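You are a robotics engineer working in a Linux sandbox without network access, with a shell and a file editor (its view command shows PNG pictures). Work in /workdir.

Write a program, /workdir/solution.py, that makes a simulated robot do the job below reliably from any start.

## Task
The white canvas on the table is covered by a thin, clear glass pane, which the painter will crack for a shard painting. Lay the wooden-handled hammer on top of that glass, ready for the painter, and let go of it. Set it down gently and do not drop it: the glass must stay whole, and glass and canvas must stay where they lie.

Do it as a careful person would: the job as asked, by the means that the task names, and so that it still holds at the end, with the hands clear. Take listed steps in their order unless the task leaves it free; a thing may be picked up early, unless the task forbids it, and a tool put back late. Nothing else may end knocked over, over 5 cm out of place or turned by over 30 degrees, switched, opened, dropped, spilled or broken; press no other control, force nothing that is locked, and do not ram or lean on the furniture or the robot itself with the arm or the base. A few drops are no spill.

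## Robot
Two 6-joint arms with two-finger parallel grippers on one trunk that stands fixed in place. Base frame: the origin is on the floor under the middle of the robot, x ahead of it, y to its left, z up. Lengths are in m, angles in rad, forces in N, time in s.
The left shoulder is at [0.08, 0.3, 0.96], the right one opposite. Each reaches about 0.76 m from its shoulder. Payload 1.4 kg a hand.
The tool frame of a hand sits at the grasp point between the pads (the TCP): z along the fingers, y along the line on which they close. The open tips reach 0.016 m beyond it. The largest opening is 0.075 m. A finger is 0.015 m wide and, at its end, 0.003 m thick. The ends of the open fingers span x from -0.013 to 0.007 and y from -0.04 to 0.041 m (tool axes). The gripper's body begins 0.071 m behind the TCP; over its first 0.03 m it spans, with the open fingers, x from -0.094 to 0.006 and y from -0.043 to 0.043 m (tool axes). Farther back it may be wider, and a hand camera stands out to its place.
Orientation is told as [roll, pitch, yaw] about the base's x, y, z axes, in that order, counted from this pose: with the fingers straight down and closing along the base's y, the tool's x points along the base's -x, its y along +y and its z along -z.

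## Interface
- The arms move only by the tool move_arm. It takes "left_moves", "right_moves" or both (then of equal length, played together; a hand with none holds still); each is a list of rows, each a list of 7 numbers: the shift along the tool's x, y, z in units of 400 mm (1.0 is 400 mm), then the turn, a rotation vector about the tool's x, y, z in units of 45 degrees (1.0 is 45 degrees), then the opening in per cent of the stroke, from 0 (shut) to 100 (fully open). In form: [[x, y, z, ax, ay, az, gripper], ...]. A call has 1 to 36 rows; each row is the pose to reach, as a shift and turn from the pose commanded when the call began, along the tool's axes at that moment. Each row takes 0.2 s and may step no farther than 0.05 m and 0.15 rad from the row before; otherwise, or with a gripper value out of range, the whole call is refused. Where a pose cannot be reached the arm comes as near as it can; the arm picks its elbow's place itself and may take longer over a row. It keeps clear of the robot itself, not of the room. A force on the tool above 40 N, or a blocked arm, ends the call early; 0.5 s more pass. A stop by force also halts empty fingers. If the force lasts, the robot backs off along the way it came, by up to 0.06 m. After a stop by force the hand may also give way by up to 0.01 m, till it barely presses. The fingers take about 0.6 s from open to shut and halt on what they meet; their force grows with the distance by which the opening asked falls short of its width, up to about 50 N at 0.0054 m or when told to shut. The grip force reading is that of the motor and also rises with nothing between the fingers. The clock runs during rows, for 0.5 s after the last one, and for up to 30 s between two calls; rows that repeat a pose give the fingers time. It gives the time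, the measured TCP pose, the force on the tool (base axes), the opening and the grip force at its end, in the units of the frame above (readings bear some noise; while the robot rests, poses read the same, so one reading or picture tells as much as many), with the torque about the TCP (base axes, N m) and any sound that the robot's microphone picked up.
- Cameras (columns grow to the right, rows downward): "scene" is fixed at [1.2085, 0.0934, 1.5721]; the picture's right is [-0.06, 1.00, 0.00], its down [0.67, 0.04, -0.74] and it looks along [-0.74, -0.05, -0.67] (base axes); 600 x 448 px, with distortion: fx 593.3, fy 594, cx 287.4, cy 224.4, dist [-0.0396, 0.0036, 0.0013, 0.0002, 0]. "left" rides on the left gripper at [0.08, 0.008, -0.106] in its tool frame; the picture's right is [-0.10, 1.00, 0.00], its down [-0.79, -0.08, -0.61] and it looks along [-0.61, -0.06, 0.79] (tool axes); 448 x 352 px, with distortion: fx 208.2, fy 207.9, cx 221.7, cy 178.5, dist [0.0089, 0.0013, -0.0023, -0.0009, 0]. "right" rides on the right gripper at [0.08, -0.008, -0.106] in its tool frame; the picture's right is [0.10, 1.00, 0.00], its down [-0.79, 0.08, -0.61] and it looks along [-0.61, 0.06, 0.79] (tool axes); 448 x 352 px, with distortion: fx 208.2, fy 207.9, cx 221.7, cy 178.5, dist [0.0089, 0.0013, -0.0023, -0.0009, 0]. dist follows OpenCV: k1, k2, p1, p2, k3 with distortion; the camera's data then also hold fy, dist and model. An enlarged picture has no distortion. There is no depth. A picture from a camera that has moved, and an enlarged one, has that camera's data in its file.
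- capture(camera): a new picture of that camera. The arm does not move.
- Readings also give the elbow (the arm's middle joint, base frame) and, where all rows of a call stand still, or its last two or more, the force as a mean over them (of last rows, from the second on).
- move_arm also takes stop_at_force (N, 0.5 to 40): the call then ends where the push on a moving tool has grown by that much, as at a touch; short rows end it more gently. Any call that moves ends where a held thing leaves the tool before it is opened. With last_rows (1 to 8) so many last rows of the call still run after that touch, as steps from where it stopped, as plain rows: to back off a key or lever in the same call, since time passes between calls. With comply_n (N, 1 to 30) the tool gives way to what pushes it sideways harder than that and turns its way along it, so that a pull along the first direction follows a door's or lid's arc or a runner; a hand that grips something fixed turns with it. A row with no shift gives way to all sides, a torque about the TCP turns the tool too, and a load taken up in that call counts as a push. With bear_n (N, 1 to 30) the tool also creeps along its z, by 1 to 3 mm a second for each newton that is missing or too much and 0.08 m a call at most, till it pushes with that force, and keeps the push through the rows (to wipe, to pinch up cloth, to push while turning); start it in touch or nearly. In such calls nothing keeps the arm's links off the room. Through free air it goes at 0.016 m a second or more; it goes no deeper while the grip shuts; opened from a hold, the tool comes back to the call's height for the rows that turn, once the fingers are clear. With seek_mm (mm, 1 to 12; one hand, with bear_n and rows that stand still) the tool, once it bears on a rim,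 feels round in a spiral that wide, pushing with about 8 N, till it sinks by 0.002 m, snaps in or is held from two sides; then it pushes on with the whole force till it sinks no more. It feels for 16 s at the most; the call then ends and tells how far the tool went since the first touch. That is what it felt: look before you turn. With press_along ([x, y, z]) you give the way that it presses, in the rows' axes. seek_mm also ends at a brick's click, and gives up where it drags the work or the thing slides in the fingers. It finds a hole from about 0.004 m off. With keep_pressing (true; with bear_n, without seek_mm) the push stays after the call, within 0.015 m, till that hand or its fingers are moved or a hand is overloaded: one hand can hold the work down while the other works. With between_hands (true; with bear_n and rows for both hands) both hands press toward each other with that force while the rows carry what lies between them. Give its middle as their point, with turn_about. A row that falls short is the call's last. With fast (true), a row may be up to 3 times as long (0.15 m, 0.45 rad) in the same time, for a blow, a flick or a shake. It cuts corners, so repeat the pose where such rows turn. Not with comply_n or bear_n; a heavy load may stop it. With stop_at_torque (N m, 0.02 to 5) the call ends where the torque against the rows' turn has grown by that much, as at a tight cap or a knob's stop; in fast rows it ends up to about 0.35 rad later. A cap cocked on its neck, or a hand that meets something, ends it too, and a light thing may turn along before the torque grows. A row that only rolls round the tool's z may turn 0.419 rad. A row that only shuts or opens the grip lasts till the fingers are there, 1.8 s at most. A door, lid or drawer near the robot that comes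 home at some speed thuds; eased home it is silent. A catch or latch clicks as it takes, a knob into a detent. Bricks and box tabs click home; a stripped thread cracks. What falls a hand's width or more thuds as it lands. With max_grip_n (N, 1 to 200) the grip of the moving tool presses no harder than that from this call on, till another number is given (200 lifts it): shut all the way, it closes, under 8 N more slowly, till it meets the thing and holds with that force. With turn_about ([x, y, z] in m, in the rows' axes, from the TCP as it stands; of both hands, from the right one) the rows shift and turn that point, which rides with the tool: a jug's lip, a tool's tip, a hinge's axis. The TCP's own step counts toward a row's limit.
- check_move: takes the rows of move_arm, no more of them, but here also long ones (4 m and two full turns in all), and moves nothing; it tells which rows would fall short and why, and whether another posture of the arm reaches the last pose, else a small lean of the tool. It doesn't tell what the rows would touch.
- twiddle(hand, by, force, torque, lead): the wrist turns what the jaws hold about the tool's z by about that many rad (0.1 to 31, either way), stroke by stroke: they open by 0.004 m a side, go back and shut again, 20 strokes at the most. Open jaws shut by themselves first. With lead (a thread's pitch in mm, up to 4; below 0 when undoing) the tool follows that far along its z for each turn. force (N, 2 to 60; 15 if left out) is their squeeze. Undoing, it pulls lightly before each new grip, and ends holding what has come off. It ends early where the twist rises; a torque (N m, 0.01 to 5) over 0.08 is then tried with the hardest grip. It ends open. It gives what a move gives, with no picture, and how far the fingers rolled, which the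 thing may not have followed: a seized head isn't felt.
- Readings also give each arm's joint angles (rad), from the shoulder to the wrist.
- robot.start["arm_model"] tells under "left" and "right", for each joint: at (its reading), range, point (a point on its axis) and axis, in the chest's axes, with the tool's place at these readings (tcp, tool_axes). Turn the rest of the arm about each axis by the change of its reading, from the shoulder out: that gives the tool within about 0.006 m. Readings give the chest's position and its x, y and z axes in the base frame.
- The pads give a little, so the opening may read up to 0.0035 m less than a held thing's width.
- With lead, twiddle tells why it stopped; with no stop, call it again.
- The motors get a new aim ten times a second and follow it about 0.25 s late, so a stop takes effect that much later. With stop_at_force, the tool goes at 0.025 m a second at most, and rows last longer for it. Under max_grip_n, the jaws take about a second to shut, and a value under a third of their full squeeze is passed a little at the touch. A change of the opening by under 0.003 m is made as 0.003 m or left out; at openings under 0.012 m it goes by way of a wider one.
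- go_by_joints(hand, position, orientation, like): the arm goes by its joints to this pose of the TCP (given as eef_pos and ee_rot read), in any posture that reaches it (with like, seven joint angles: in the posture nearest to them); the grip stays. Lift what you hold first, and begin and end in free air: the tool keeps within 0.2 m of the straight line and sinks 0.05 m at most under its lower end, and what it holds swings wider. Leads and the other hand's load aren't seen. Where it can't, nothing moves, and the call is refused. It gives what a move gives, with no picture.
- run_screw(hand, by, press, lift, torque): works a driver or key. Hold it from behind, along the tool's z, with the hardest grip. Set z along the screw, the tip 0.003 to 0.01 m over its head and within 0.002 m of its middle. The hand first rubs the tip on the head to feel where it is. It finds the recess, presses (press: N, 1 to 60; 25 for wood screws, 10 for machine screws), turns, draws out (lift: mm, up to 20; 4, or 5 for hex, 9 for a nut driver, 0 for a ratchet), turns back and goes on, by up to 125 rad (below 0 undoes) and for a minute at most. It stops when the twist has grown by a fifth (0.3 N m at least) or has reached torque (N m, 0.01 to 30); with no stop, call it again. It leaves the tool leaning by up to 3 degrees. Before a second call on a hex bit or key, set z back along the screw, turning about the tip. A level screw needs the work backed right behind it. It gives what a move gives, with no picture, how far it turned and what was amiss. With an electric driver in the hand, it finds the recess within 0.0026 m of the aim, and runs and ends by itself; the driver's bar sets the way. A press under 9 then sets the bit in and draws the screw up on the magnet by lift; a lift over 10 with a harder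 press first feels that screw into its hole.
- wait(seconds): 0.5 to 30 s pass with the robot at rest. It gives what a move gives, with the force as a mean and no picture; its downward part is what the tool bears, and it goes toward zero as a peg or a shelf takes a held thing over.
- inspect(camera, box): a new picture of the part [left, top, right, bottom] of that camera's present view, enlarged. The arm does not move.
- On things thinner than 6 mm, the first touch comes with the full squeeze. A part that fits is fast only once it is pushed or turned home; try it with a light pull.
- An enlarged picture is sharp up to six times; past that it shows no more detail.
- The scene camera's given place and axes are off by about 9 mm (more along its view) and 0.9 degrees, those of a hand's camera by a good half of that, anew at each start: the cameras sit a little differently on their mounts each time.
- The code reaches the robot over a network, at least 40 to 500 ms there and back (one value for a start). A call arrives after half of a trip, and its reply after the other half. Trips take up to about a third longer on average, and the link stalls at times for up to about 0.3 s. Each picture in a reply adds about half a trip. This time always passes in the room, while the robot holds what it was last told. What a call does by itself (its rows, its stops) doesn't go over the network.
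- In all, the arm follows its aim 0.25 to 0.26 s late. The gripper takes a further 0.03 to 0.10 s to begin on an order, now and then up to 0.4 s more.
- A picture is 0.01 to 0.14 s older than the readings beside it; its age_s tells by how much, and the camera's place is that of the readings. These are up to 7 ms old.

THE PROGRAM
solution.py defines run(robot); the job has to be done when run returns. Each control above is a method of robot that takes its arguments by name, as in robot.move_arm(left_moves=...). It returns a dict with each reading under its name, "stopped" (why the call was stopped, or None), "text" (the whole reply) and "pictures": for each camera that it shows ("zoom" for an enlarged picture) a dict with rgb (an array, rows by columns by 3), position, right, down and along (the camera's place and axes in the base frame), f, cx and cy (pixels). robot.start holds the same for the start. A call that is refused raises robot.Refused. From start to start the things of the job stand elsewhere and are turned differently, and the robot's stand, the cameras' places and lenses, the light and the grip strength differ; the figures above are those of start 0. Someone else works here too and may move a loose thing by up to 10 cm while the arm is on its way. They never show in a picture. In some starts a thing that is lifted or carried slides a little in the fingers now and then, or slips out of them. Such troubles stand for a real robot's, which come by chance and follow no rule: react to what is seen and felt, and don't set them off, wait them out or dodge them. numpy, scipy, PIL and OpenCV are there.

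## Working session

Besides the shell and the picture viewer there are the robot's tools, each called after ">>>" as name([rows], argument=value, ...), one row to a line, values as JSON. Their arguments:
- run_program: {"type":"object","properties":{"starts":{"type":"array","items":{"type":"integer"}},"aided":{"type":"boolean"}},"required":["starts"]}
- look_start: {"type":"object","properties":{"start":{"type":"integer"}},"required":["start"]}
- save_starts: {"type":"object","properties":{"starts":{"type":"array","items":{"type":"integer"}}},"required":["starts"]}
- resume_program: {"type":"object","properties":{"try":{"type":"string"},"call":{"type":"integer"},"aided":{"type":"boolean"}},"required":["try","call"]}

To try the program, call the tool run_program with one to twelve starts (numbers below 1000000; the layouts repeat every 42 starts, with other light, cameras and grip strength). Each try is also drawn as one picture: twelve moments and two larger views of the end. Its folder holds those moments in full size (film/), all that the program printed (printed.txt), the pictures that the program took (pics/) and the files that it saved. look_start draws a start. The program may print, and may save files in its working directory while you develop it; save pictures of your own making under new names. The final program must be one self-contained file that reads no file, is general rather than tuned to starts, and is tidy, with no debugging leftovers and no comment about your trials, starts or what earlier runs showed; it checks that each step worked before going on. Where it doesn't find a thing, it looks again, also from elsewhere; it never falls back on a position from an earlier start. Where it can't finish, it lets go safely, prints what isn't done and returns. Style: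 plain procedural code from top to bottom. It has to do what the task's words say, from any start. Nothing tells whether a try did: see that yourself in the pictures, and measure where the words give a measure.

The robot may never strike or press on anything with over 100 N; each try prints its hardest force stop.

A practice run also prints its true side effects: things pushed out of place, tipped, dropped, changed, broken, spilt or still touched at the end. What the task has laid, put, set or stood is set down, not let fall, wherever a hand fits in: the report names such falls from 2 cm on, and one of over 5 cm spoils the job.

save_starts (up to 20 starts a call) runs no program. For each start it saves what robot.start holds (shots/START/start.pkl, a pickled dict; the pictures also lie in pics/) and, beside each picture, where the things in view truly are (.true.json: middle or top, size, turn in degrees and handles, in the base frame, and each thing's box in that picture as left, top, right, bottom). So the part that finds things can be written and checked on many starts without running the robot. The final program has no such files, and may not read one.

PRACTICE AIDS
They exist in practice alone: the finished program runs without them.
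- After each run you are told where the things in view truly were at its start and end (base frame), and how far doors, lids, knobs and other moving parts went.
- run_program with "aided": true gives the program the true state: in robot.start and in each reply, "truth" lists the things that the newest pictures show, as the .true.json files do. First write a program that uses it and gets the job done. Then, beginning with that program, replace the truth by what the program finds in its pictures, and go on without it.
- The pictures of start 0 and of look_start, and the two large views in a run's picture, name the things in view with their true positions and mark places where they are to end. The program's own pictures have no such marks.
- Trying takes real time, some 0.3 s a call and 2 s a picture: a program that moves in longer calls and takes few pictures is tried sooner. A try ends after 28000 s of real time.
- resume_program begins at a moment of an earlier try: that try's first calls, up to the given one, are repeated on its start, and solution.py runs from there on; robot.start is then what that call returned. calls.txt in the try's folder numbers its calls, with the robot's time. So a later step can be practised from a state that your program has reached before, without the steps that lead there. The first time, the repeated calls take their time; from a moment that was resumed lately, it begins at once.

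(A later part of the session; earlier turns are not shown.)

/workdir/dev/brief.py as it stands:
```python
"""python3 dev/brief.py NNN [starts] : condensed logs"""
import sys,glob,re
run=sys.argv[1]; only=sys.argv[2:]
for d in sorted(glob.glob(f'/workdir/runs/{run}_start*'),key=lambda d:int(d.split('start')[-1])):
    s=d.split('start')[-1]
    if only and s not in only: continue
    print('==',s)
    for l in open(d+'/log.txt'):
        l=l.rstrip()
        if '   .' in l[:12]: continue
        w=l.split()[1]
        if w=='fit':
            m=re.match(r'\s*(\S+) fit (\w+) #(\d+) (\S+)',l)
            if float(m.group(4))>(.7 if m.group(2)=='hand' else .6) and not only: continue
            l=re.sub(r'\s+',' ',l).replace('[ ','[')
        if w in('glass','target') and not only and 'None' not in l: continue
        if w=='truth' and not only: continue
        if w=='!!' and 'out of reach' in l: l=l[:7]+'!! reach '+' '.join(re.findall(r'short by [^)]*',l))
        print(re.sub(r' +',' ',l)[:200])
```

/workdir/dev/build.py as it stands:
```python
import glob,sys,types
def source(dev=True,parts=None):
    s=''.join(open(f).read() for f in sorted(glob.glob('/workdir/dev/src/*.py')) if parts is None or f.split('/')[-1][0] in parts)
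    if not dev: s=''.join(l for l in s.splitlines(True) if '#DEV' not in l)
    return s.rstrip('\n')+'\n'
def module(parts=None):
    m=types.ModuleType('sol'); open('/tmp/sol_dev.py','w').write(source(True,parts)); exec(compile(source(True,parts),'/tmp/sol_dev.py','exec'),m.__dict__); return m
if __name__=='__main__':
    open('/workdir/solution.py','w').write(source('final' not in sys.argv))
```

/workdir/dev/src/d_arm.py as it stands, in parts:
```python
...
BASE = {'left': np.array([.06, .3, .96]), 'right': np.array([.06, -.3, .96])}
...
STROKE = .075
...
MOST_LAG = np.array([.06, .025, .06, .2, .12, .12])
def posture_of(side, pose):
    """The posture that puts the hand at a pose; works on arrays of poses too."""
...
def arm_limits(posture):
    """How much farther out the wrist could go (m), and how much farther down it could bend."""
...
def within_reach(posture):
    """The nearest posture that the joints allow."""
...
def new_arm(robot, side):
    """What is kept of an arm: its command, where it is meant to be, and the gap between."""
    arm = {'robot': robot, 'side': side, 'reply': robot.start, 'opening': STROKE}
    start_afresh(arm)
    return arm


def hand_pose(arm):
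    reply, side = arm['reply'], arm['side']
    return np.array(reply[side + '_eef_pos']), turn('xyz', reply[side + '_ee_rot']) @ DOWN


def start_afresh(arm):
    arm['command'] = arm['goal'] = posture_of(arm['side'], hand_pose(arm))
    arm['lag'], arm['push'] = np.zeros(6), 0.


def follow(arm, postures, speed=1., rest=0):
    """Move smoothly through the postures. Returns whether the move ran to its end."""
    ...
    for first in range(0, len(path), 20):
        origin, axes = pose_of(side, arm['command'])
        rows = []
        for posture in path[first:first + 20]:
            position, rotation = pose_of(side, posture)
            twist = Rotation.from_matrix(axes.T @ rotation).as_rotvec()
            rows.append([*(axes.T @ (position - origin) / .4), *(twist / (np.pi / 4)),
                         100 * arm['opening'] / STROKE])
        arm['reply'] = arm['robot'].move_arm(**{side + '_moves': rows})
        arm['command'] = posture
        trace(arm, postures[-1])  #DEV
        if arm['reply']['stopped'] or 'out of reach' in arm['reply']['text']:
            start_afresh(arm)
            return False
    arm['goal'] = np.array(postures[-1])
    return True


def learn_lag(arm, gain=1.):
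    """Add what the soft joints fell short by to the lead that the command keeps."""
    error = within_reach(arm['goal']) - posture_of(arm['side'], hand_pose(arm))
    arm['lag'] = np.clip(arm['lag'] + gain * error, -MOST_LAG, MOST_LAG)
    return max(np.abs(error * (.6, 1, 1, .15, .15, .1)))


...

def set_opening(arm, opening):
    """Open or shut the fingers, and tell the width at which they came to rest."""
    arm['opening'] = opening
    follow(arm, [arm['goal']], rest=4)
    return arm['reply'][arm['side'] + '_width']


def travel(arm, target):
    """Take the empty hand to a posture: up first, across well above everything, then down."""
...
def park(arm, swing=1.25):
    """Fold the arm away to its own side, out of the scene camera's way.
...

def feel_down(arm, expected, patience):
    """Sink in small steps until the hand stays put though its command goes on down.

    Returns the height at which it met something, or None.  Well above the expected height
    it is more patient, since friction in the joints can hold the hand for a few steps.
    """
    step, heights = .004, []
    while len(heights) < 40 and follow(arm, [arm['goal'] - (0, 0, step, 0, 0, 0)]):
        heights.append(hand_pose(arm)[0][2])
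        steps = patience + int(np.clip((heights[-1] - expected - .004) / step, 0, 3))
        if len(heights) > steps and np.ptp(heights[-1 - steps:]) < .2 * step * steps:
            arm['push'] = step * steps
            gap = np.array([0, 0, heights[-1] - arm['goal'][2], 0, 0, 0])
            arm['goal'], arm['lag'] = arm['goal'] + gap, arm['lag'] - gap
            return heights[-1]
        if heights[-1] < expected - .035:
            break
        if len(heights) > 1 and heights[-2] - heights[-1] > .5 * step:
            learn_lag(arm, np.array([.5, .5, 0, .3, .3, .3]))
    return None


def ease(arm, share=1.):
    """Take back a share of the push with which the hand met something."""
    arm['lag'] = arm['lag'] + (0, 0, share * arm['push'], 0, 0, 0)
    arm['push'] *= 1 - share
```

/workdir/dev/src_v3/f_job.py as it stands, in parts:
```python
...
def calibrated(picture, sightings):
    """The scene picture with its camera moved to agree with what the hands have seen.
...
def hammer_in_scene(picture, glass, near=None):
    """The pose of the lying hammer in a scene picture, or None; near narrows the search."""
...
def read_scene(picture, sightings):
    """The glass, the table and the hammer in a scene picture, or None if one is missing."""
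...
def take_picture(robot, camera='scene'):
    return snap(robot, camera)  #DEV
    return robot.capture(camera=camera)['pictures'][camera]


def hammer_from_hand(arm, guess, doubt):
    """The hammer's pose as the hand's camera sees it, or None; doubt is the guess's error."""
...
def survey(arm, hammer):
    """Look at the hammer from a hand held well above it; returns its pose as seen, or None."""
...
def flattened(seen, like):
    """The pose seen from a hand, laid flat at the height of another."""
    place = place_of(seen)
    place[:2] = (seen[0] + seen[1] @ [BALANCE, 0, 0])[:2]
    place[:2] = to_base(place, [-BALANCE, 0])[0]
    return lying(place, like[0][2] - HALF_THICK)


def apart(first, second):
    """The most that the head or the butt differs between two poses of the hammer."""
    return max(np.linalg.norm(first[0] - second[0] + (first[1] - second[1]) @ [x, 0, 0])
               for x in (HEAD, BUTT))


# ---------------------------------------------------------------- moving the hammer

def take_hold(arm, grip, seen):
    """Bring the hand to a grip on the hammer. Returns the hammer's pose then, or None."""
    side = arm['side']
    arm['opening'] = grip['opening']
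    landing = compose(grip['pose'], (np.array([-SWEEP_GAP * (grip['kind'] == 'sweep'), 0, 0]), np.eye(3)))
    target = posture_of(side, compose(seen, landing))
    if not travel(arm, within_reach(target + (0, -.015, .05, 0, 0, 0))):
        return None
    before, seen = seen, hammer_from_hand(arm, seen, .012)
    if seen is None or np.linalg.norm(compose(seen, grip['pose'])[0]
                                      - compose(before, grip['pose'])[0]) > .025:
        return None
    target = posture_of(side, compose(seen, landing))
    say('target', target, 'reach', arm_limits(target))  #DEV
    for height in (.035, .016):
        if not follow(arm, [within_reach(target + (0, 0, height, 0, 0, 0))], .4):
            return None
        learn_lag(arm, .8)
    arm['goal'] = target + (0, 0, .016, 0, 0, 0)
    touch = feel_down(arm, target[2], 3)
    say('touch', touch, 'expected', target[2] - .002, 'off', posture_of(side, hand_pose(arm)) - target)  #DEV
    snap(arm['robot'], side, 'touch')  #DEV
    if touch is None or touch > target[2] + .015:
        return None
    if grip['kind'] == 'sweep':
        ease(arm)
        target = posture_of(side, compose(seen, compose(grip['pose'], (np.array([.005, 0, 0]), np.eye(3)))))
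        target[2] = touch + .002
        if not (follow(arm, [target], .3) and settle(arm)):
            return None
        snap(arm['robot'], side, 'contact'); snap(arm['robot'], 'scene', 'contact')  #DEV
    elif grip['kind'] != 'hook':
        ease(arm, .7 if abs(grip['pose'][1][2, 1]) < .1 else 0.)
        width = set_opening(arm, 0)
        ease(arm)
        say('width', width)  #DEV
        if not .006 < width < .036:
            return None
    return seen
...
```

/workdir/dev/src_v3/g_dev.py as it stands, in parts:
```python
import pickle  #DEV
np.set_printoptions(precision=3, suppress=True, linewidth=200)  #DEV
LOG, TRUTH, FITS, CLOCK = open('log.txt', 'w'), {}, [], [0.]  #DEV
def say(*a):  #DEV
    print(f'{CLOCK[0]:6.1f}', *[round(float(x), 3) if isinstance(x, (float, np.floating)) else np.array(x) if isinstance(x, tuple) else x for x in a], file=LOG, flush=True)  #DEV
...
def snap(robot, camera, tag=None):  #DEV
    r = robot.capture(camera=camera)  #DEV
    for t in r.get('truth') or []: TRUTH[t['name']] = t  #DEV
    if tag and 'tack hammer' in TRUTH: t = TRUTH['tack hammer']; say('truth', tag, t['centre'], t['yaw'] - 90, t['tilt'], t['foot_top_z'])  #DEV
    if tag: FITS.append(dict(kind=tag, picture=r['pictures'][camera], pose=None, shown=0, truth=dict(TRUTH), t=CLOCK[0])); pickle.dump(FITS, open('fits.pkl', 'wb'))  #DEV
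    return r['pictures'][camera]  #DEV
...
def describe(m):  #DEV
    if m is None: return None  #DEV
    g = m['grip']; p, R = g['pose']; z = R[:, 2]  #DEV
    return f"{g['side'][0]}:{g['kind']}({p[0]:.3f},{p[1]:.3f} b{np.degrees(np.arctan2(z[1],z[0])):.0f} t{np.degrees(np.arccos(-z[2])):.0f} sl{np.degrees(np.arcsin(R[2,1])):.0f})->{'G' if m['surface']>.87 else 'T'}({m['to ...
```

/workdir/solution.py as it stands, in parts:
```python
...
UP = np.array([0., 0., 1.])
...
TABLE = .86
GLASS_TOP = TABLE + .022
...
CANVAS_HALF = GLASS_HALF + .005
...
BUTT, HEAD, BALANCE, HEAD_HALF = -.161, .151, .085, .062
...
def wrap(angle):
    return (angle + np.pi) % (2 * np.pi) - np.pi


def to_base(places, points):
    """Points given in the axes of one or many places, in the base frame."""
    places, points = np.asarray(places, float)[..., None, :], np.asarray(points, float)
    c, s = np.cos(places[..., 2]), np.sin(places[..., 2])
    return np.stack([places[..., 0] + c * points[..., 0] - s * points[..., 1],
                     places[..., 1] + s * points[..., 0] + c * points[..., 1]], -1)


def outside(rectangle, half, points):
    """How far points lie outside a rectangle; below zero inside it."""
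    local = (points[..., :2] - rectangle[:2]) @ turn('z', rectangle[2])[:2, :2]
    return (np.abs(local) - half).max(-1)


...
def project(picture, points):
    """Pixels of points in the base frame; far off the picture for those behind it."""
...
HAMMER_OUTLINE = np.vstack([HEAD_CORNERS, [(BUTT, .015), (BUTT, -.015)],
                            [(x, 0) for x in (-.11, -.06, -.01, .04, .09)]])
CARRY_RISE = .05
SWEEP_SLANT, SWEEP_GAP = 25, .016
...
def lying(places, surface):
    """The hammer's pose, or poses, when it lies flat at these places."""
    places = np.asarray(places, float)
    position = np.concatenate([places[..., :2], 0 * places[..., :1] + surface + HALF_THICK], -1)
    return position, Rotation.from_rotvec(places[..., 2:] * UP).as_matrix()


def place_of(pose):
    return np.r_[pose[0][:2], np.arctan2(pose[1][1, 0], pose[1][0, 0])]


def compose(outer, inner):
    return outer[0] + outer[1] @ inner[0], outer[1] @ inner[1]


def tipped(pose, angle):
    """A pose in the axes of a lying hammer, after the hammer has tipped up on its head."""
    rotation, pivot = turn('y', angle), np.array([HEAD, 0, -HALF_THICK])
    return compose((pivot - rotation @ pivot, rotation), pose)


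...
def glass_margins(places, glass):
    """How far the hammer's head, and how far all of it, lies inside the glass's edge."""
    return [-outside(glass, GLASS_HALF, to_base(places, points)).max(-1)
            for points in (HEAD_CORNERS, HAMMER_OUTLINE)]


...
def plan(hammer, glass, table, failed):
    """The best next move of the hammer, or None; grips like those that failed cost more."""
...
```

```bash
cd /workdir && python3 - <<'E'
p='dev/src/d_arm.py'; s=open(p).read()
s=s.replace('''    arm = {'robot': robot, 'side': side, 'reply': robot.start, 'opening': STROKE}
''','''    arm = {'robot': robot, 'side': side, 'reply': robot.start, 'opening': STROKE, 'lag': np.zeros(6)}
''')
s=s.replace('''def start_afresh(arm):
    arm['command'] = arm['goal'] = posture_of(arm['side'], hand_pose(arm))
    arm['lag'], arm['push'] = np.zeros(6), 0.
''','''def start_afresh(arm):
    """Go on from where the hand is, keeping only the lead that holds it up."""
    arm['command'] = arm['goal'] = posture_of(arm['side'], hand_pose(arm))
    arm['lag'], arm['push'] = np.maximum(arm['lag'], 0) * (0, 0, 1, 1, 0, 0), 0.
''')
s=s.replace('''        arm['reply'] = arm['robot'].move_arm(**{side + '_moves': rows})
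''','''        try:
            arm['reply'] = arm['robot'].move_arm(**{side + '_moves': rows})
        except arm['robot'].Refused:
            say('!! refused')  #DEV
            start_afresh(arm)
            return False
''')
a=s.index('def learn_lag'); b=s.index('def set_opening')
s=s[:a]+'''def learn_lag(arm, gain=1., lowering=True):
    """Add what the soft joints fell short by to the lead that the command keeps."""
    error = within_reach(arm['goal']) - posture_of(arm['side'], hand_pose(arm))
    if not lowering:
        error[2] = max(error[2], 0)
    arm['lag'] = np.clip(arm['lag'] + gain * error, -MOST_LAG, MOST_LAG)
    return max(np.abs(error * (.6, 1, 1, .15, .15, .1)))


def settle(arm, tolerance=.003, lowering=True):
    """Correct the command until the hand reads what it should."""
    for _ in range(4):
        if learn_lag(arm, .9, lowering) < tolerance:
            break
        if not follow(arm, [arm['goal']], .4):
            return False
    return True


'''+s[b:]
s=s.replace("def feel_down(arm, expected, patience):","def feel_down(arm, expected, patience, slack=.035):").replace("heights[-1] < expected - .035","heights[-1] < expected - slack")
s=s.replace("""    Returns the height at which it met something, or None.  Well above the expected height
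    it is more patient, since friction in the joints can hold the hand for a few steps.
""","""    Returns the height at which it met something, or None once it is the slack below the expected
    height.  Higher up it is more patient: friction in the joints can hold it for a few steps.
""")
open(p,'w').write(s)

p='dev/src/f_job.py'; s=open(p).read()
a=s.index('# ---------------------------------------------------------------- moving the hammer')
s=s[:a]+'''# ---------------------------------------------------------------- moving the hammer

def raised(posture, height):
    return posture + (0, 0, height, 0, 0, 0)


def sidestep(grip, distance):
    """A sweeping grip's pose, shifted toward the hammer; any other grip's pose as it is."""
    position, rotation = grip['pose']
    sideways = rotation[:, 0] - rotation[:, 2] * rotation[2, 0] / rotation[2, 2]
    ahead = rotation[:, 2] * (1, 1, 0) / np.hypot(*rotation[:2, 2])
    sideways = np.cross(UP, ahead) * np.sign(np.cross(UP, ahead) @ rotation[:, 0])
    return position + distance * sideways * (grip['kind'] == 'sweep'), rotation


def approach(arm, grip, seen):
    """Bring the hand to just above a grip, and look again. Returns the hammer's pose, or None."""
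    landing = sidestep(grip, -SWEEP_GAP)
    arm['opening'] = grip['opening']
    before = compose(seen, landing)
    if not travel(arm, within_reach(posture_of(arm['side'], before) + (0, -.015, .05, 0, 0, 0))):
        return None
    seen = hammer_from_hand(arm, seen, .012)
    if seen is None or np.linalg.norm(compose(seen, landing)[0] - before[0]) > .025:
        return None
    target = posture_of(arm['side'], compose(seen, landing))
    say('target', target, 'reach', arm_limits(target))  #DEV
    for height in (.035, .016):
        if not follow(arm, [raised(target, height)], .4):
            return None
        learn_lag(arm, .8)
    return seen


def land(arm, grip, seen):
    """Lower the fingertips onto what the hammer lies on. Returns whether they got there."""
    expected = compose(seen, grip['pose'])[0][2]
    sweeping = grip['kind'] == 'sweep'
    touch = feel_down(arm, expected, 3, .008 if sweeping else .035)
    say('touch', touch, 'expected', expected - .002)  #DEV
    snap(arm['robot'], arm['side'], 'touch')  #DEV
    return (touch is not None or sweeping) and hand_pose(arm)[0][2] < expected + .015


def pinch(arm):
    """Shut the fingers. Returns whether the hammer is between them."""
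    ease(arm, .7)
    width = set_opening(arm, 0)
    ease(arm)
    say('width', width)  #DEV
    return .006 < width < .036


def holding(arm):
    return arm['opening'] == 0 and arm['reply'][arm['side'] + '_width'] > .005


def sweep(arm, move, seen):
    """Push the hammer along in short steps, letting the soft arm catch up after each."""
    grip, shift = move['grip'], np.r_[move['shift'], 0]
    position, rotation = compose(seen, sidestep(grip, .01))
    position[2] = hand_pose(arm)[0][2] + .004
    ease(arm)
    if not (follow(arm, [raised(arm['goal'], .004)]) and settle(arm, .002, lowering=False)):
        return False
    for share in np.linspace(0, 1, 2 + int(np.linalg.norm(shift) / .012)):
        posture = posture_of(arm['side'], (position + share * shift, rotation))
        if not (follow(arm, [posture], .3) and settle(arm, .004, lowering=False)):
            return False
        if share in (0, 1): snap(arm['robot'], arm['side'], 'swept'); snap(arm['robot'], 'scene', 'swept')  #DEV
    return True


def way_between(grip, start, end):
    """Places for the hammer that keep the gripping hand on an arc about its arm's base."""
    base, (point, rotation) = BASE[grip['side']][:2], grip['pose']
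    bearing = np.arctan2(-rotation[1, 0], -rotation[0, 0])
    polar = []
    for place in (start, end):
        x, y = to_base(place, point[:2])[0] - base
        polar.append([np.arctan2(y, x), np.hypot(x, y), wrap(place[2] + bearing - np.arctan2(y, x))])
    polar = np.array(polar)
    length = np.linalg.norm((polar[1] - polar[0]) * (polar[:, 1].max(), 1, .2))
    swing, radius, aslant = np.linspace(*polar, 2 + int(length / .05)).T
    outward = np.c_[np.cos(swing), np.sin(swing)]
    places = np.c_[base + radius[:, None] * outward, aslant + swing - bearing]
    places[:, :2] = to_base(places, -point[:2])[:, 0]
    too_near = np.maximum(.22 - to_base(places, [BUTT, 0])[:, 0, 0], 0)
    places[1:-1, :2] += (too_near[:, None] * outward)[1:-1]
    return places


def postures_along(arm, grip, hammer, places, surface, tip=0.):
    """The hand's postures with the held hammer at these places, allowing for the arm's sag."""
    start = posture_of(arm['side'], compose(hammer, grip['pose']))
    postures = posture_of(arm['side'], compose(lying(places, surface), tipped(grip['pose'], tip)))
    postures[:, 2] += .07 * np.maximum(postures[:, 1] - start[1], 0)
    return postures + arm['goal'] - start


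def carry(arm, move, hammer, glass):
    """Take the held hammer to the move's place and set it down. Returns whether it got there.

    If the arm is stopped on the way, the hammer is set down where it is.
    """
    grip = move['grip']
    places = way_between(grip, place_of(hammer), move['to'])
    if grip['kind'] == 'drag':
        height = TABLE + .008
    elif outside(glass, CANVAS_HALF, to_base(places, HAMMER_OUTLINE)).min() < .05:
        height = TABLE + CARRY_RISE
    else:
        height = TABLE + .03
    way = postures_along(arm, grip, hammer, places, height)
    down = postures_along(arm, grip, hammer, places, move['surface'], move['tip'])[-1]
    clearance = height - move['surface']
    for index, posture in enumerate([*way, raised(down, clearance)]):
        arrived = any(follow(arm, [posture], .5 if index else .35) for _ in range(2))
        if arrived and index in (0, len(way)):
            arrived = settle(arm, .005, lowering=index > 0)
        else:
            learn_lag(arm, .7, lowering=False)
        if grip['kind'] == 'carry' and CHECK: snap(arm['robot'], 'scene', 'way')  #DEV
        if not holding(arm):
            return False
        if not arrived:
            feel_down(arm, arm['goal'][2] - (height - GLASS_TOP), 4, .05)
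            return False
    if clearance > .02:
        follow(arm, [raised(down, min(clearance - .015, .015))], .25)
    touch = feel_down(arm, down[2], 4)
    say('set down', touch, 'expected', down[2], 'lag', arm['lag'])  #DEV
    if grip['kind'] == 'carry':  #DEV
        snap(arm['robot'], arm['side'], 'down'); snap(arm['robot'], 'scene', 'down')  #DEV
    return touch is not None


def let_go(arm, opening):
    """Open the fingers where they are, and lift the hand clear."""
    if arm['opening'] < opening:
        ease(arm, .5)
        set_opening(arm, opening)
    ease(arm)
    follow(arm, [raised(arm['goal'], .045)], .35)
    settle(arm, .012)


def make_move(arm, move, seen, hammer, glass):
    """Make one planned move of the hammer. Returns whether every step of it worked."""
    grip = move['grip']
    seen = approach(arm, grip, seen)
    if seen is None or not land(arm, grip, seen):
        return False
    if grip['kind'] == 'sweep':
        return sweep(arm, dict(move, shift=move['to'][:2] - hammer[0][:2]), seen)
    hammer = flattened(seen, hammer)
    if grip['kind'] == 'hook':
        places = way_between(grip, place_of(hammer), move['to'])
        return follow(arm, raised(postures_along(arm, grip, hammer, places, TABLE)[1:], -.002), .25)
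    return pinch(arm) and carry(arm, move, hammer, glass)


def laid_well(view, tries):
    """Whether the hammer lies on the glass, as far inside its edge as the arms can manage."""
    if view['hammer'][0][2] < GLASS_TOP:
        return False
    head, whole = glass_margins(place_of(view['hammer']), view['glass'])
    say('margins', head, whole)  #DEV
    return head > .004 and (whole > .004 or tries > 0)


def run(robot):
    arms = {side: new_arm(robot, side) for side in BASE}
    sightings, failed, placings = [], [], 0
    for attempt in range(16):
        for arm in arms.values():
            park(arm)
            arm['opening'] = STROKE
        picture = take_picture(robot)
        view = read_scene(picture, sightings)
        if view is None:
            continue
        if laid_well(view, placings):
            print('The hammer lies on the glass.')
            return
        move = plan(view['hammer'], view['glass'], view['table'], failed)
        head = view['hammer'][0] + view['hammer'][1] @ [HEAD, 0, 0]
        side = move['grip']['side'] if move else min(BASE, key=lambda s: np.linalg.norm(head - BASE[s]))
        seen = survey(arms[side], view['hammer'])
        if seen is None:
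            continue
        again = hammer_in_scene(calibrated(take_picture(robot), sightings), view['glass'], view['hammer'])
        if again is None or apart(again, view['hammer']) > .012:
            park(arms[side])
            again = hammer_in_scene(calibrated(take_picture(robot), sightings), view['glass'], view['hammer'])
        if again is None or apart(again, view['hammer']) > .012:
            continue
        hammer = flattened(seen, view['hammer'])
        sightings.append((hammer[0] + hammer[1] @ [BALANCE, 0, 0],
                          project(view['picture'], again[0] + again[1] @ [BALANCE, 0, 0])))
        view = read_scene(picture, sightings) or view
        move = plan(hammer, view['glass'], view['table'], failed)
        say('PLAN', describe(move))  #DEV
        if move is None:
            break
        if move['grip']['side'] != side:
            park(arms[side])
            side = move['grip']['side']
            seen = survey(arms[side], hammer)
            if seen is None:
                continue
        if not make_move(arms[side], move, seen, hammer, view['glass']):
            failed.append(move['grip'])
            say('FAILED')  #DEV
        elif move['surface'] == GLASS_TOP:
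            placings += 1
        let_go(arms[side], move['grip']['opening'])
    for arm in arms.values():
        park(arm)
    print('Not done: the hammer does not lie on the glass.')


'''
s=s.replace("    sideways = rotation[:, 0] - rotation[:, 2] * rotation[2, 0] / rotation[2, 2]\n","")
open(p,'w').write(s)
p='dev/src/g_dev.py'; s=open(p).read()
s=s.replace("import pickle  #DEV\n","import pickle  #DEV\nCHECK = True  #DEV\n")
s=s.replace("    if tag: FITS.append","    if tag and tag != 'way': FITS.append")
open(p,'w').write(s)
E
python3 dev/build.py; python3 -m pyflakes solution.py 2>/dev/null | head
```

```text
(no output)
```

>>> run_program(starts=[2,34,40,7,22,9], aided=true)

```text
start 2: the program ran to its end; ended at 39 s after 16 calls; force stops 0; side effects: none; picture: runs/026_start2/film.png
truly, at the start (base frame, m): tack hammer middle [0.9, -0.065, 0.87], turned -65.0 degrees; glass pane middle [0.538, 0.28, 0.881], turned 90.0 degrees; white canvas middle [0.538, 0.28, 0.87], turned 90.0 degrees
truly, at the end (base frame, m): tack hammer middle [0.9, -0.065, 0.87], turned -65.0 degrees; glass pane middle [0.538, 0.28, 0.881], turned 90.0 degrees
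Not done: the hammer does not lie on the glass.

start 34: the program ran to its end; ended at 693 s after 476 calls; force stops 0; side effects: none; picture: runs/026_start34/film.png
truly, at the start (base frame, m): tack hammer middle [0.808, -0.075, 0.87], turned -8.0 degrees; glass pane middle [0.52, 0.047, 0.881], turned 90.0 degrees; white canvas middle [0.52, 0.047, 0.87], turned 90.0 degrees
truly, at the end (base frame, m): tack hammer middle [0.559, 0.043, 0.892], turned -30.0 degrees; glass pane middle [0.52, 0.047, 0.881], turned 90.0 degrees
The hammer lies on the glass.

start 40: the program ran to its end; ended at 450 s after 326 calls; force stops 0; side effects: none; picture: runs/026_start40/film.png
truly, at the start (base frame, m): tack hammer middle [0.825, -0.04, 0.87], turned -167.0 degrees; glass pane middle [0.42, 0.365, 0.881], turned 90.0 degrees; white canvas middle [0.42, 0.365, 0.87], turned 90.0 degrees
truly, at the end (base frame, m): tack hammer middle [0.435, 0.351, 0.892], turned -29.0 degrees; glass pane middle [0.42, 0.365, 0.881], turned 90.0 degrees; white canvas middle [0.42, 0.365, 0.87], turned 90.0 degrees
The hammer lies on the glass.

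start 7: the program ran to its end; ended at 441 s after 287 calls; force stops 0; side effects: none; picture: runs/026_start7/film.png
truly, at the start (base frame, m): tack hammer middle [0.902, -0.153, 0.87], turned -46.0 degrees; glass pane middle [0.47, 0.003, 0.881], turned 90.0 degrees; white canvas middle [0.47, 0.003, 0.87], turned 90.0 degrees
truly, at the end (base frame, m): tack hammer middle [0.492, -0.005, 0.892], turned 0.0 degrees; glass pane middle [0.47, 0.003, 0.881], turned 90.0 degrees
The hammer lies on the glass.

start 22: the program ran to its end; ended at 205 s after 159 calls; force stops 0; side effects: none; picture: runs/026_start22/film.png
truly, at the start (base frame, m): tack hammer middle [0.823, -0.037, 0.87], turned -34.0 degrees; glass pane middle [0.47, 0.14, 0.881], turned 90.0 degrees; white canvas middle [0.47, 0.14, 0.87], turned 90.0 degrees
truly, at the end (base frame, m): tack hammer middle [0.465, 0.133, 0.892], turned -2.0 degrees; glass pane middle [0.47, 0.14, 0.881], turned 90.0 degrees
The hammer lies on the glass.

start 9: the program ran to its end; ended at 198 s after 158 calls; force stops 0; side effects: none; picture: runs/026_start9/film.png
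truly, at the start (base frame, m): tack hammer middle [0.854, -0.383, 0.87], turned -68.0 degrees; glass pane middle [0.42, 0.008, 0.881], turned 90.0 degrees; white canvas middle [0.42, 0.008, 0.87], turned 90.0 degrees
truly, at the end (base frame, m): tack hammer middle [0.431, 0.01, 0.892], turned -1.0 degrees; glass pane middle [0.42, 0.008, 0.881], turned 90.0 degrees
The hammer lies on the glass.
```

```bash
cd /workdir && cp solution.py dev/sol_v3.py; cat > dev/sum.py <<'E'
"""python3 dev/sum.py NNN [starts]: one line per move"""
import sys,glob,re,numpy as np
run=sys.argv[1]; only=sys.argv[2:]
for d in sorted(glob.glob(f'/workdir/runs/{run}_start*'),key=lambda d:int(d.split('start')[-1])):
    s=d.split('start')[-1]
    if only and s not in only: continue
    print('==',s,f'(L{int(s)%42})',end=''); way=[]; last=None
    for l in open(d+'/log.txt'):
        w=l.split()
        if len(w)<2 or w[1]=='.': continue
        l=re.sub(r' +',' ',l.strip()); rest=l.split(' ',1)[1]
        if w[1]=='PLAN': print('\n',w[0],rest[5:],end=' |'); way=[]
        elif w[1]=='touch': print(' t%s'%('None' if w[2]=='None' else '%+d'%round(1000*(float(w[2])-float(w[4])))),end='')
        elif w[1]=='width': print(' w'+w[2],end='')
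        elif w[1]=='FAILED': print(' FAILED',end='')
        elif w[1]=='!!': print(' !!'+('reach' if 'out of reach' in l else rest[2:70]),end='')
        elif w[1]=='margins': print(' margins',w[2],w[3],end='')
        elif w[1]=='set':
            print(' down%s'%('None' if w[3]=='None' else '%+d'%round(1000*(float(w[3])-float(w[5])))),end='')
            if way: print(' low',' '.join(way),end='')
        elif w[1]=='truth':
            v=[float(x) for x in re.findall(r'-?\d+\.?\d*',l.split(w[2],1)[1])]
            if w[2]=='way': way.append('%d'%round(1000*(v[5]-.858)))
            elif w[2] in('swept','touch') and v[:4]!=last: print(f' @({v[0]:.3f},{v[1]:.3f},{v[3]:.0f})',end=''); last=v[:4]
            elif w[2]=='down' and v[:4]!=last: print(f' tilt{v[4]:.0f}',end=''); last=v[:4]
        elif w[1]=='fit' and float(w[4])<(.7 if w[2]=='hand' else .6): print(f' [{w[2]}{w[3]} {w[4]}]',end='')
        elif w[1]=='glass' and 'None' in l: print(' [no glass]',end='')
    print()
E
python3 dev/sum.py 026; python3 dev/brief.py 026 2
```

```text
== 2 (L2)
 24.4 None |
== 7 (L7)
 32.7 r:sweep(0.129,-0.046 b144 t69 sl-61)->T(0.88,-0.25,-139) c10.1 | t+13 @(0.902,-0.153,-136) @(0.900,-0.154,-136)
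 100.2 r:sweep(0.129,-0.046 b144 t69 sl-61)->T(0.88,-0.25,-138) c10.4 | t+1 @(0.899,-0.160,-133) @(0.846,-0.193,-111)
 169.8 r:sweep(0.146,-0.039 b96 t69 sl-61)->T(0.84,-0.22,-109) c8.3 | t+0 @(0.845,-0.193,-110) @(0.840,-0.200,-108) @(0.816,-0.218,-103)
 228.2 r:drag(0.151,-0.052 b100 t50 sl0)->T(0.70,-0.19,-121) c6.7 | t+0 @(0.814,-0.220,-103) w0.014 down-4
 302.6 r:drag(0.151,-0.042 b90 t25 sl0)->T(0.70,-0.24,-144) c3.0 | t-6 @(0.686,-0.169,-109) w0.015 down+0
 365.5 r:carry(0.085,0.000 b180 t38 sl0)->G(0.49,-0.01,-90) c1.2 | t-1 @(0.693,-0.243,-142) w0.022 down-6 low 38 45 52 54 57 60 62 55 tilt1 margins 0.034 0.034
== 9 (L9)
 23.6 r:sweep(0.141,-0.039 b108 t69 sl-61)->T(0.73,-0.41,-156) c4.6 | t-3 @(0.854,-0.383,-158) @(0.852,-0.385,-157) @(0.742,-0.370,-133)
 85.7 r:drag(0.151,-0.042 b90 t38 sl-0)->T(0.63,-0.32,-131) c2.7 | t-5 w0.018 down-1
 137.0 r:carry(0.085,0.000 b180 t32 sl0)->G(0.43,0.01,-90) c1.2 | t-2 @(0.622,-0.319,-132) w0.022 down-2 low 43 44 48 49 50 51 51 51 51 51 tilt0 margins 0.035 0.035
== 22 (L22)
 29.2 r:sweep(0.138,-0.028 b132 t62 sl-46)->T(0.79,-0.15,-125) c6.0 | t+1 @(0.823,-0.037,-124) @(0.823,-0.038,-124) @(0.735,-0.106,-97)
 91.6 r:drag(0.151,-0.042 b90 t45 sl0)->T(0.68,-0.17,-130) c3.2 | t+1 @(0.732,-0.109,-96) w0.018 down-2
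 146.1 r:carry(0.085,0.000 b180 t38 sl0)->G(0.46,0.15,-90) c1.2 | t+1 @(0.673,-0.166,-129) w0.022 down+1 low 48 41 45 46 46 45 45 43 44 45 tilt1 margins 0.026 0.026
== 34 (L34)
 26.4 r:sweep(0.158,-0.035 b102 t62 sl-46)->T(0.80,-0.12,-99) c7.8 | t-1 @(0.808,-0.075,-98) @(0.773,-0.112,-88)
 87.3 r:sweep(0.138,-0.032 b84 t55 sl39)->T(0.78,-0.08,-89) c8.5 | t-1 @(0.770,-0.115,-87) @(0.771,-0.115,-87) @(0.782,-0.087,-92)
 143.2 r:sweep(0.160,-0.029 b96 t62 sl-46)->T(0.79,-0.12,-91) c7.5 | t+0 @(0.782,-0.086,-92) @(0.762,-0.125,-87)
 200.8 r:sweep(0.139,-0.025 b84 t55 sl39)->T(0.76,-0.08,-88) c7.6 | t-1 @(0.761,-0.126,-87) @(0.768,-0.087,-93)
 257.3 r:sweep(0.160,-0.029 b96 t62 sl-46)->T(0.76,-0.13,-94) c6.0 | t+1 @(0.768,-0.086,-93) @(0.742,-0.134,-87)
 318.3 r:sweep(0.139,-0.025 b84 t55 sl39)->T(0.74,-0.09,-88) c6.5 | t+0 @(0.741,-0.136,-87) @(0.741,-0.135,-87) @(0.748,-0.098,-93)
 378.6 r:sweep(0.162,-0.025 b96 t55 sl-39)->T(0.74,-0.14,-94) c5.6 | t+1 @(0.748,-0.096,-94) @(0.748,-0.097,-94) @(0.723,-0.143,-88)
 444.6 r:sweep(0.139,-0.025 b84 t55 sl39)->T(0.73,-0.11,-89) c6.0 | t-2 @(0.721,-0.145,-88) @(0.726,-0.116,-93)
 506.7 r:drag(0.151,-0.042 b100 t45 sl0)->T(0.73,-0.17,-128) c4.7 | t-2 @(0.726,-0.114,-93) w0.019 down-1
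 574.1 r:drag(0.151,-0.052 b90 t25 sl0)->T(0.71,-0.19,-135) c3.4 | t+12 @(0.704,-0.140,-118) w0.018 down-2
 629.5 r:carry(0.100,0.000 b180 t43 sl0)->G(0.57,0.06,-120) c1.4 | t+3 @(0.690,-0.176,-134) w0.022 down+2 low 42 47 47 47 47 47 45 46 tilt1 margins 0.029 0.014
== 40 (L40)
 21.8 l:sweep(0.137,0.046 b-114 t69 sl61)->T(0.80,0.07,101) c15.7 | t+0 @(0.825,-0.040,-257) @(0.757,0.044,77)
 85.0 l:sweep(0.143,0.029 b-84 t62 sl-46)->T(0.69,-0.07,75) c8.7 | t-3 @(0.757,0.043,77) @(0.763,-0.047,-263)
 150.4 l:sweep(0.157,0.039 b-84 t69 sl-61)->T(0.73,-0.18,95) c7.9 | t+2 @(0.763,-0.048,-262) @(0.809,-0.125,-238)
 218.8 r:sweep(0.155,0.029 b-96 t62 sl46)->T(0.70,-0.05,121) c6.0 | t+3 @(0.804,-0.122,-239) @(0.711,-0.058,-252)
 280.5 l:drag(0.151,0.042 b-100 t45 sl0)->T(0.55,-0.07,105) c3.6 | t-5 w0.02 down+0
 344.8 l:carry(0.070,0.000 b180 t43 sl0)->G(0.45,0.36,-120) c1.9 | [hand#50 0.0] FAILED
 382.1 l:carry(0.085,0.000 b180 t24 sl0)->G(0.44,0.36,-120) c1.3 | t+4 @(0.443,-0.055,-260) w0.023 down-6 low 42 50 52 55 56 56 57 59 58 57 55 53 tilt4 margins 0.017 0.017
== 2
 11.2 fit scene #0 0.988 [0.912 -0.055 0.87 ] -156 vs truth [-15. -5. 0.] [0. 0. -0.7] tilt 0 [0.858, 0.881]
 11.2 glass [0.549 0.291 1.571] 1.348
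 24.4 fit hand #1 0.961 [0.912 -0.056 0.883] -155 vs guess [0. 2. 2.] [2.2 1.7 1.1] vs truth [-15. -3. 10.] [2.3 1.7 0.4] tilt 0 [0.858, 0.881]
 24.4 fit scene #2 0.988 [0.912 -0.055 0.87 ] -156 vs truth [-15. -5. 0.] [0. 0. -0.7] tilt 0 [0.858, 0.881]
 24.4 fit scene #3 0.988 [0.912 -0.057 0.87 ] -156 vs truth [-15. -3. 0.] [-0. 0. -0.7] tilt 0 [0.858, 0.881]
 24.4 glass [0.551 0.289 1.571] 1.362
 24.4 PLAN None
```

```bash
cd /workdir && awk '$1>222 && $1<240' runs/026_start34/log.txt | cut -c1-150; awk '$1>344 && $1<362' runs/026_start40/log.txt | cut -c1-200;  python3 dev/show.py 026_start34:25,26,27,28,29,35,36,37,38,39 026_start40:50,54,55,56,57
```

```text
 222.6    . r [-0.019  0.578  0.908  0.963 -0.065  0.882] err [ 1 -1  4 10  3  1] lead [-2  0 -7 -8  6 -2] F [3 0 2] 0.075
 223.4    . r [-0.019  0.579  0.908  0.971 -0.064  0.883] err [ 1 -1  0  3  3  0] lead [ -2   0 -11 -16   5  -3] F [7 0 3] 0.075
 223.4 touch 0.908 expected 0.909
 223.4 truth touch [0.761, -0.126, 0.87] -87.0 0 [0.858, 0.881]
 224.4    . r [-0.019  0.577  0.918  0.963 -0.065  0.882] err [ 1  1 -6 10  3  1] lead [-2  2 -5 -8  6 -2] F [-11   1  -1] 0.075
 225.8    . r [ 0.023  0.581  0.917  0.965 -0.095  0.902] err [ 5 -1 -5  7 -4  6] lead [ 3  1 -4 -3  2  5] F [-9  0  0] 0.075
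 225.8 truth swept [0.761, -0.126, 0.87] -87.0 0 [0.858, 0.881]
 225.8 truth swept [0.761, -0.126, 0.87] -87.0 0 [0.858, 0.881]
 227.3    . r [ 0.035  0.577  0.894  0.92  -0.121  0.912] err [10 -1 18 51  7  6] lead [13  0 20 47  9 10] F [15  0 -2] 0.075
 228.4    . r [ 0.045  0.576  0.916  0.985 -0.123  0.92 ] err [  0  -1  -4 -15  10  -2] lead [11 -1 14 28 18  8] F [15  0 -1] 0.075
 229.4    . r [ 0.066  0.573  0.916  0.972 -0.124  0.926] err [-2 -1 -4 -3 -5  3] lead [10 -2 14 26 12 10] F [-2 -1 -1] 0.075
 230.5    . r [ 0.082  0.567  0.918  0.971 -0.143  0.942] err [ 0  0 -5 -3 -1 -3] lead [10 -1 13 23 12  7] F [12  0  0] 0.075
 231.5    . r [ 0.101  0.564  0.918  0.971 -0.16   0.949] err [ 0  0 -6 -5  1  1] lead [10 -1 12 18 13  8] F [-1 -2 -2] 0.075
 231.5 truth swept [0.768, -0.087, 0.87] -93.0 0 [0.858, 0.881]
 231.5 truth swept [0.768, -0.087, 0.87] -93.0 0 [0.858, 0.881]
 233.5    . r [ 0.109  0.562  0.979  0.992 -0.152  0.951] err [ -8   2 -22 -26  -8  -1] lead [ 2  1 -4 -7  5  7] F [-14  -2  -4] 0.075
 234.7    . r [ 0.106  0.565  0.957  0.965 -0.157  0.955] err [-5 -1  0  1 -3 -5] lead [-2  0 -2 -3  3  2] F [9 1 4] 0.075
 235.7    . r [ 0.104  0.558  0.998  0.99  -0.156  0.946] err [ -3   6  -9 -24  -4   4] lead [ -3   2 -10 -26  -4   4] F [-10  -1  -2] 0.075
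 344.8    . l [-0.543  0.427  0.98   0.51  -0.     0.   ] err [-6  2 -4  2  0  0] lead [-6  2 -4  2  0  0] F [-3  2 -2] 0.075
 344.8 fit hand #47 0.943 [ 0.533 -0.103  0.881] 93 vs guess [-8. -2. -2.] [-2.1  3.1 -2.2] vs truth [-18.  -8.   7.] [-2.1  3.1 -1.7] tilt 0 [0.858, 0.881]
 344.8 fit scene #48 0.962 [ 0.534 -0.096  0.871] 95 vs truth [-10.  -5.   1.] [-0.  -0.   0.5] tilt 0 [0.858, 0.881]
 344.8 fit scene #49 0.968 [ 0.534 -0.096  0.87 ] 96 vs truth [-11.  -5.   1.] [-0.  -0.   0.6] tilt 0 [0.858, 0.881]
 344.8 glass [0.431 0.351 1.571] 1.32
 344.8 PLAN l:carry(0.070,0.000 b180 t43 sl0)->G(0.45,0.36,-120) c1.9
 354.5    . l [-0.492  0.502  0.966  0.528 -0.637  0.856] err [ 3  2  4 -8 -8  6] lead [ 3  2 -4 -6 -8  6] F [-12   6  -4] 0.075
 355.8    . l [-0.49   0.505  0.925  0.505 -0.637  0.861] err [ 1 -1 10 15 -8  1] lead [  4   0   6  10 -15   6] F [10 -5  1] 0.075
 356.6    . l [-0.489  0.505  0.93   0.508 -0.646  0.863] err [ 0 -1  6 12  1  0] lead [  4  -1  11  20 -13   6] F [-3  0 -2] 0.075
 357.4    . l [-0.487  0.505  0.938  0.529 -0.651  0.866] err [-1 -1 -2 -9  6 -4] lead [ 3 -1  8 10 -7  2] F [13 -5  1] 0.075
 357.4 fit hand #50 0.0 [ 0.539 -0.089  0.877] 93 vs guess [14. -6. -4.] [-0.  -0.2  0.1] vs truth [-51. -98.   3.] [-2.   3.  -6.6] tilt 0 [0.858, 0.881]
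 357.4 FAILED
 360.7    . l [-0.489  0.5    0.992  0.542 -0.65   0.867] err [  0   4 -11 -21   5  -5] lead [  4   3  -3 -10  -2  -2] F [-8  3 -5] 0.075
```

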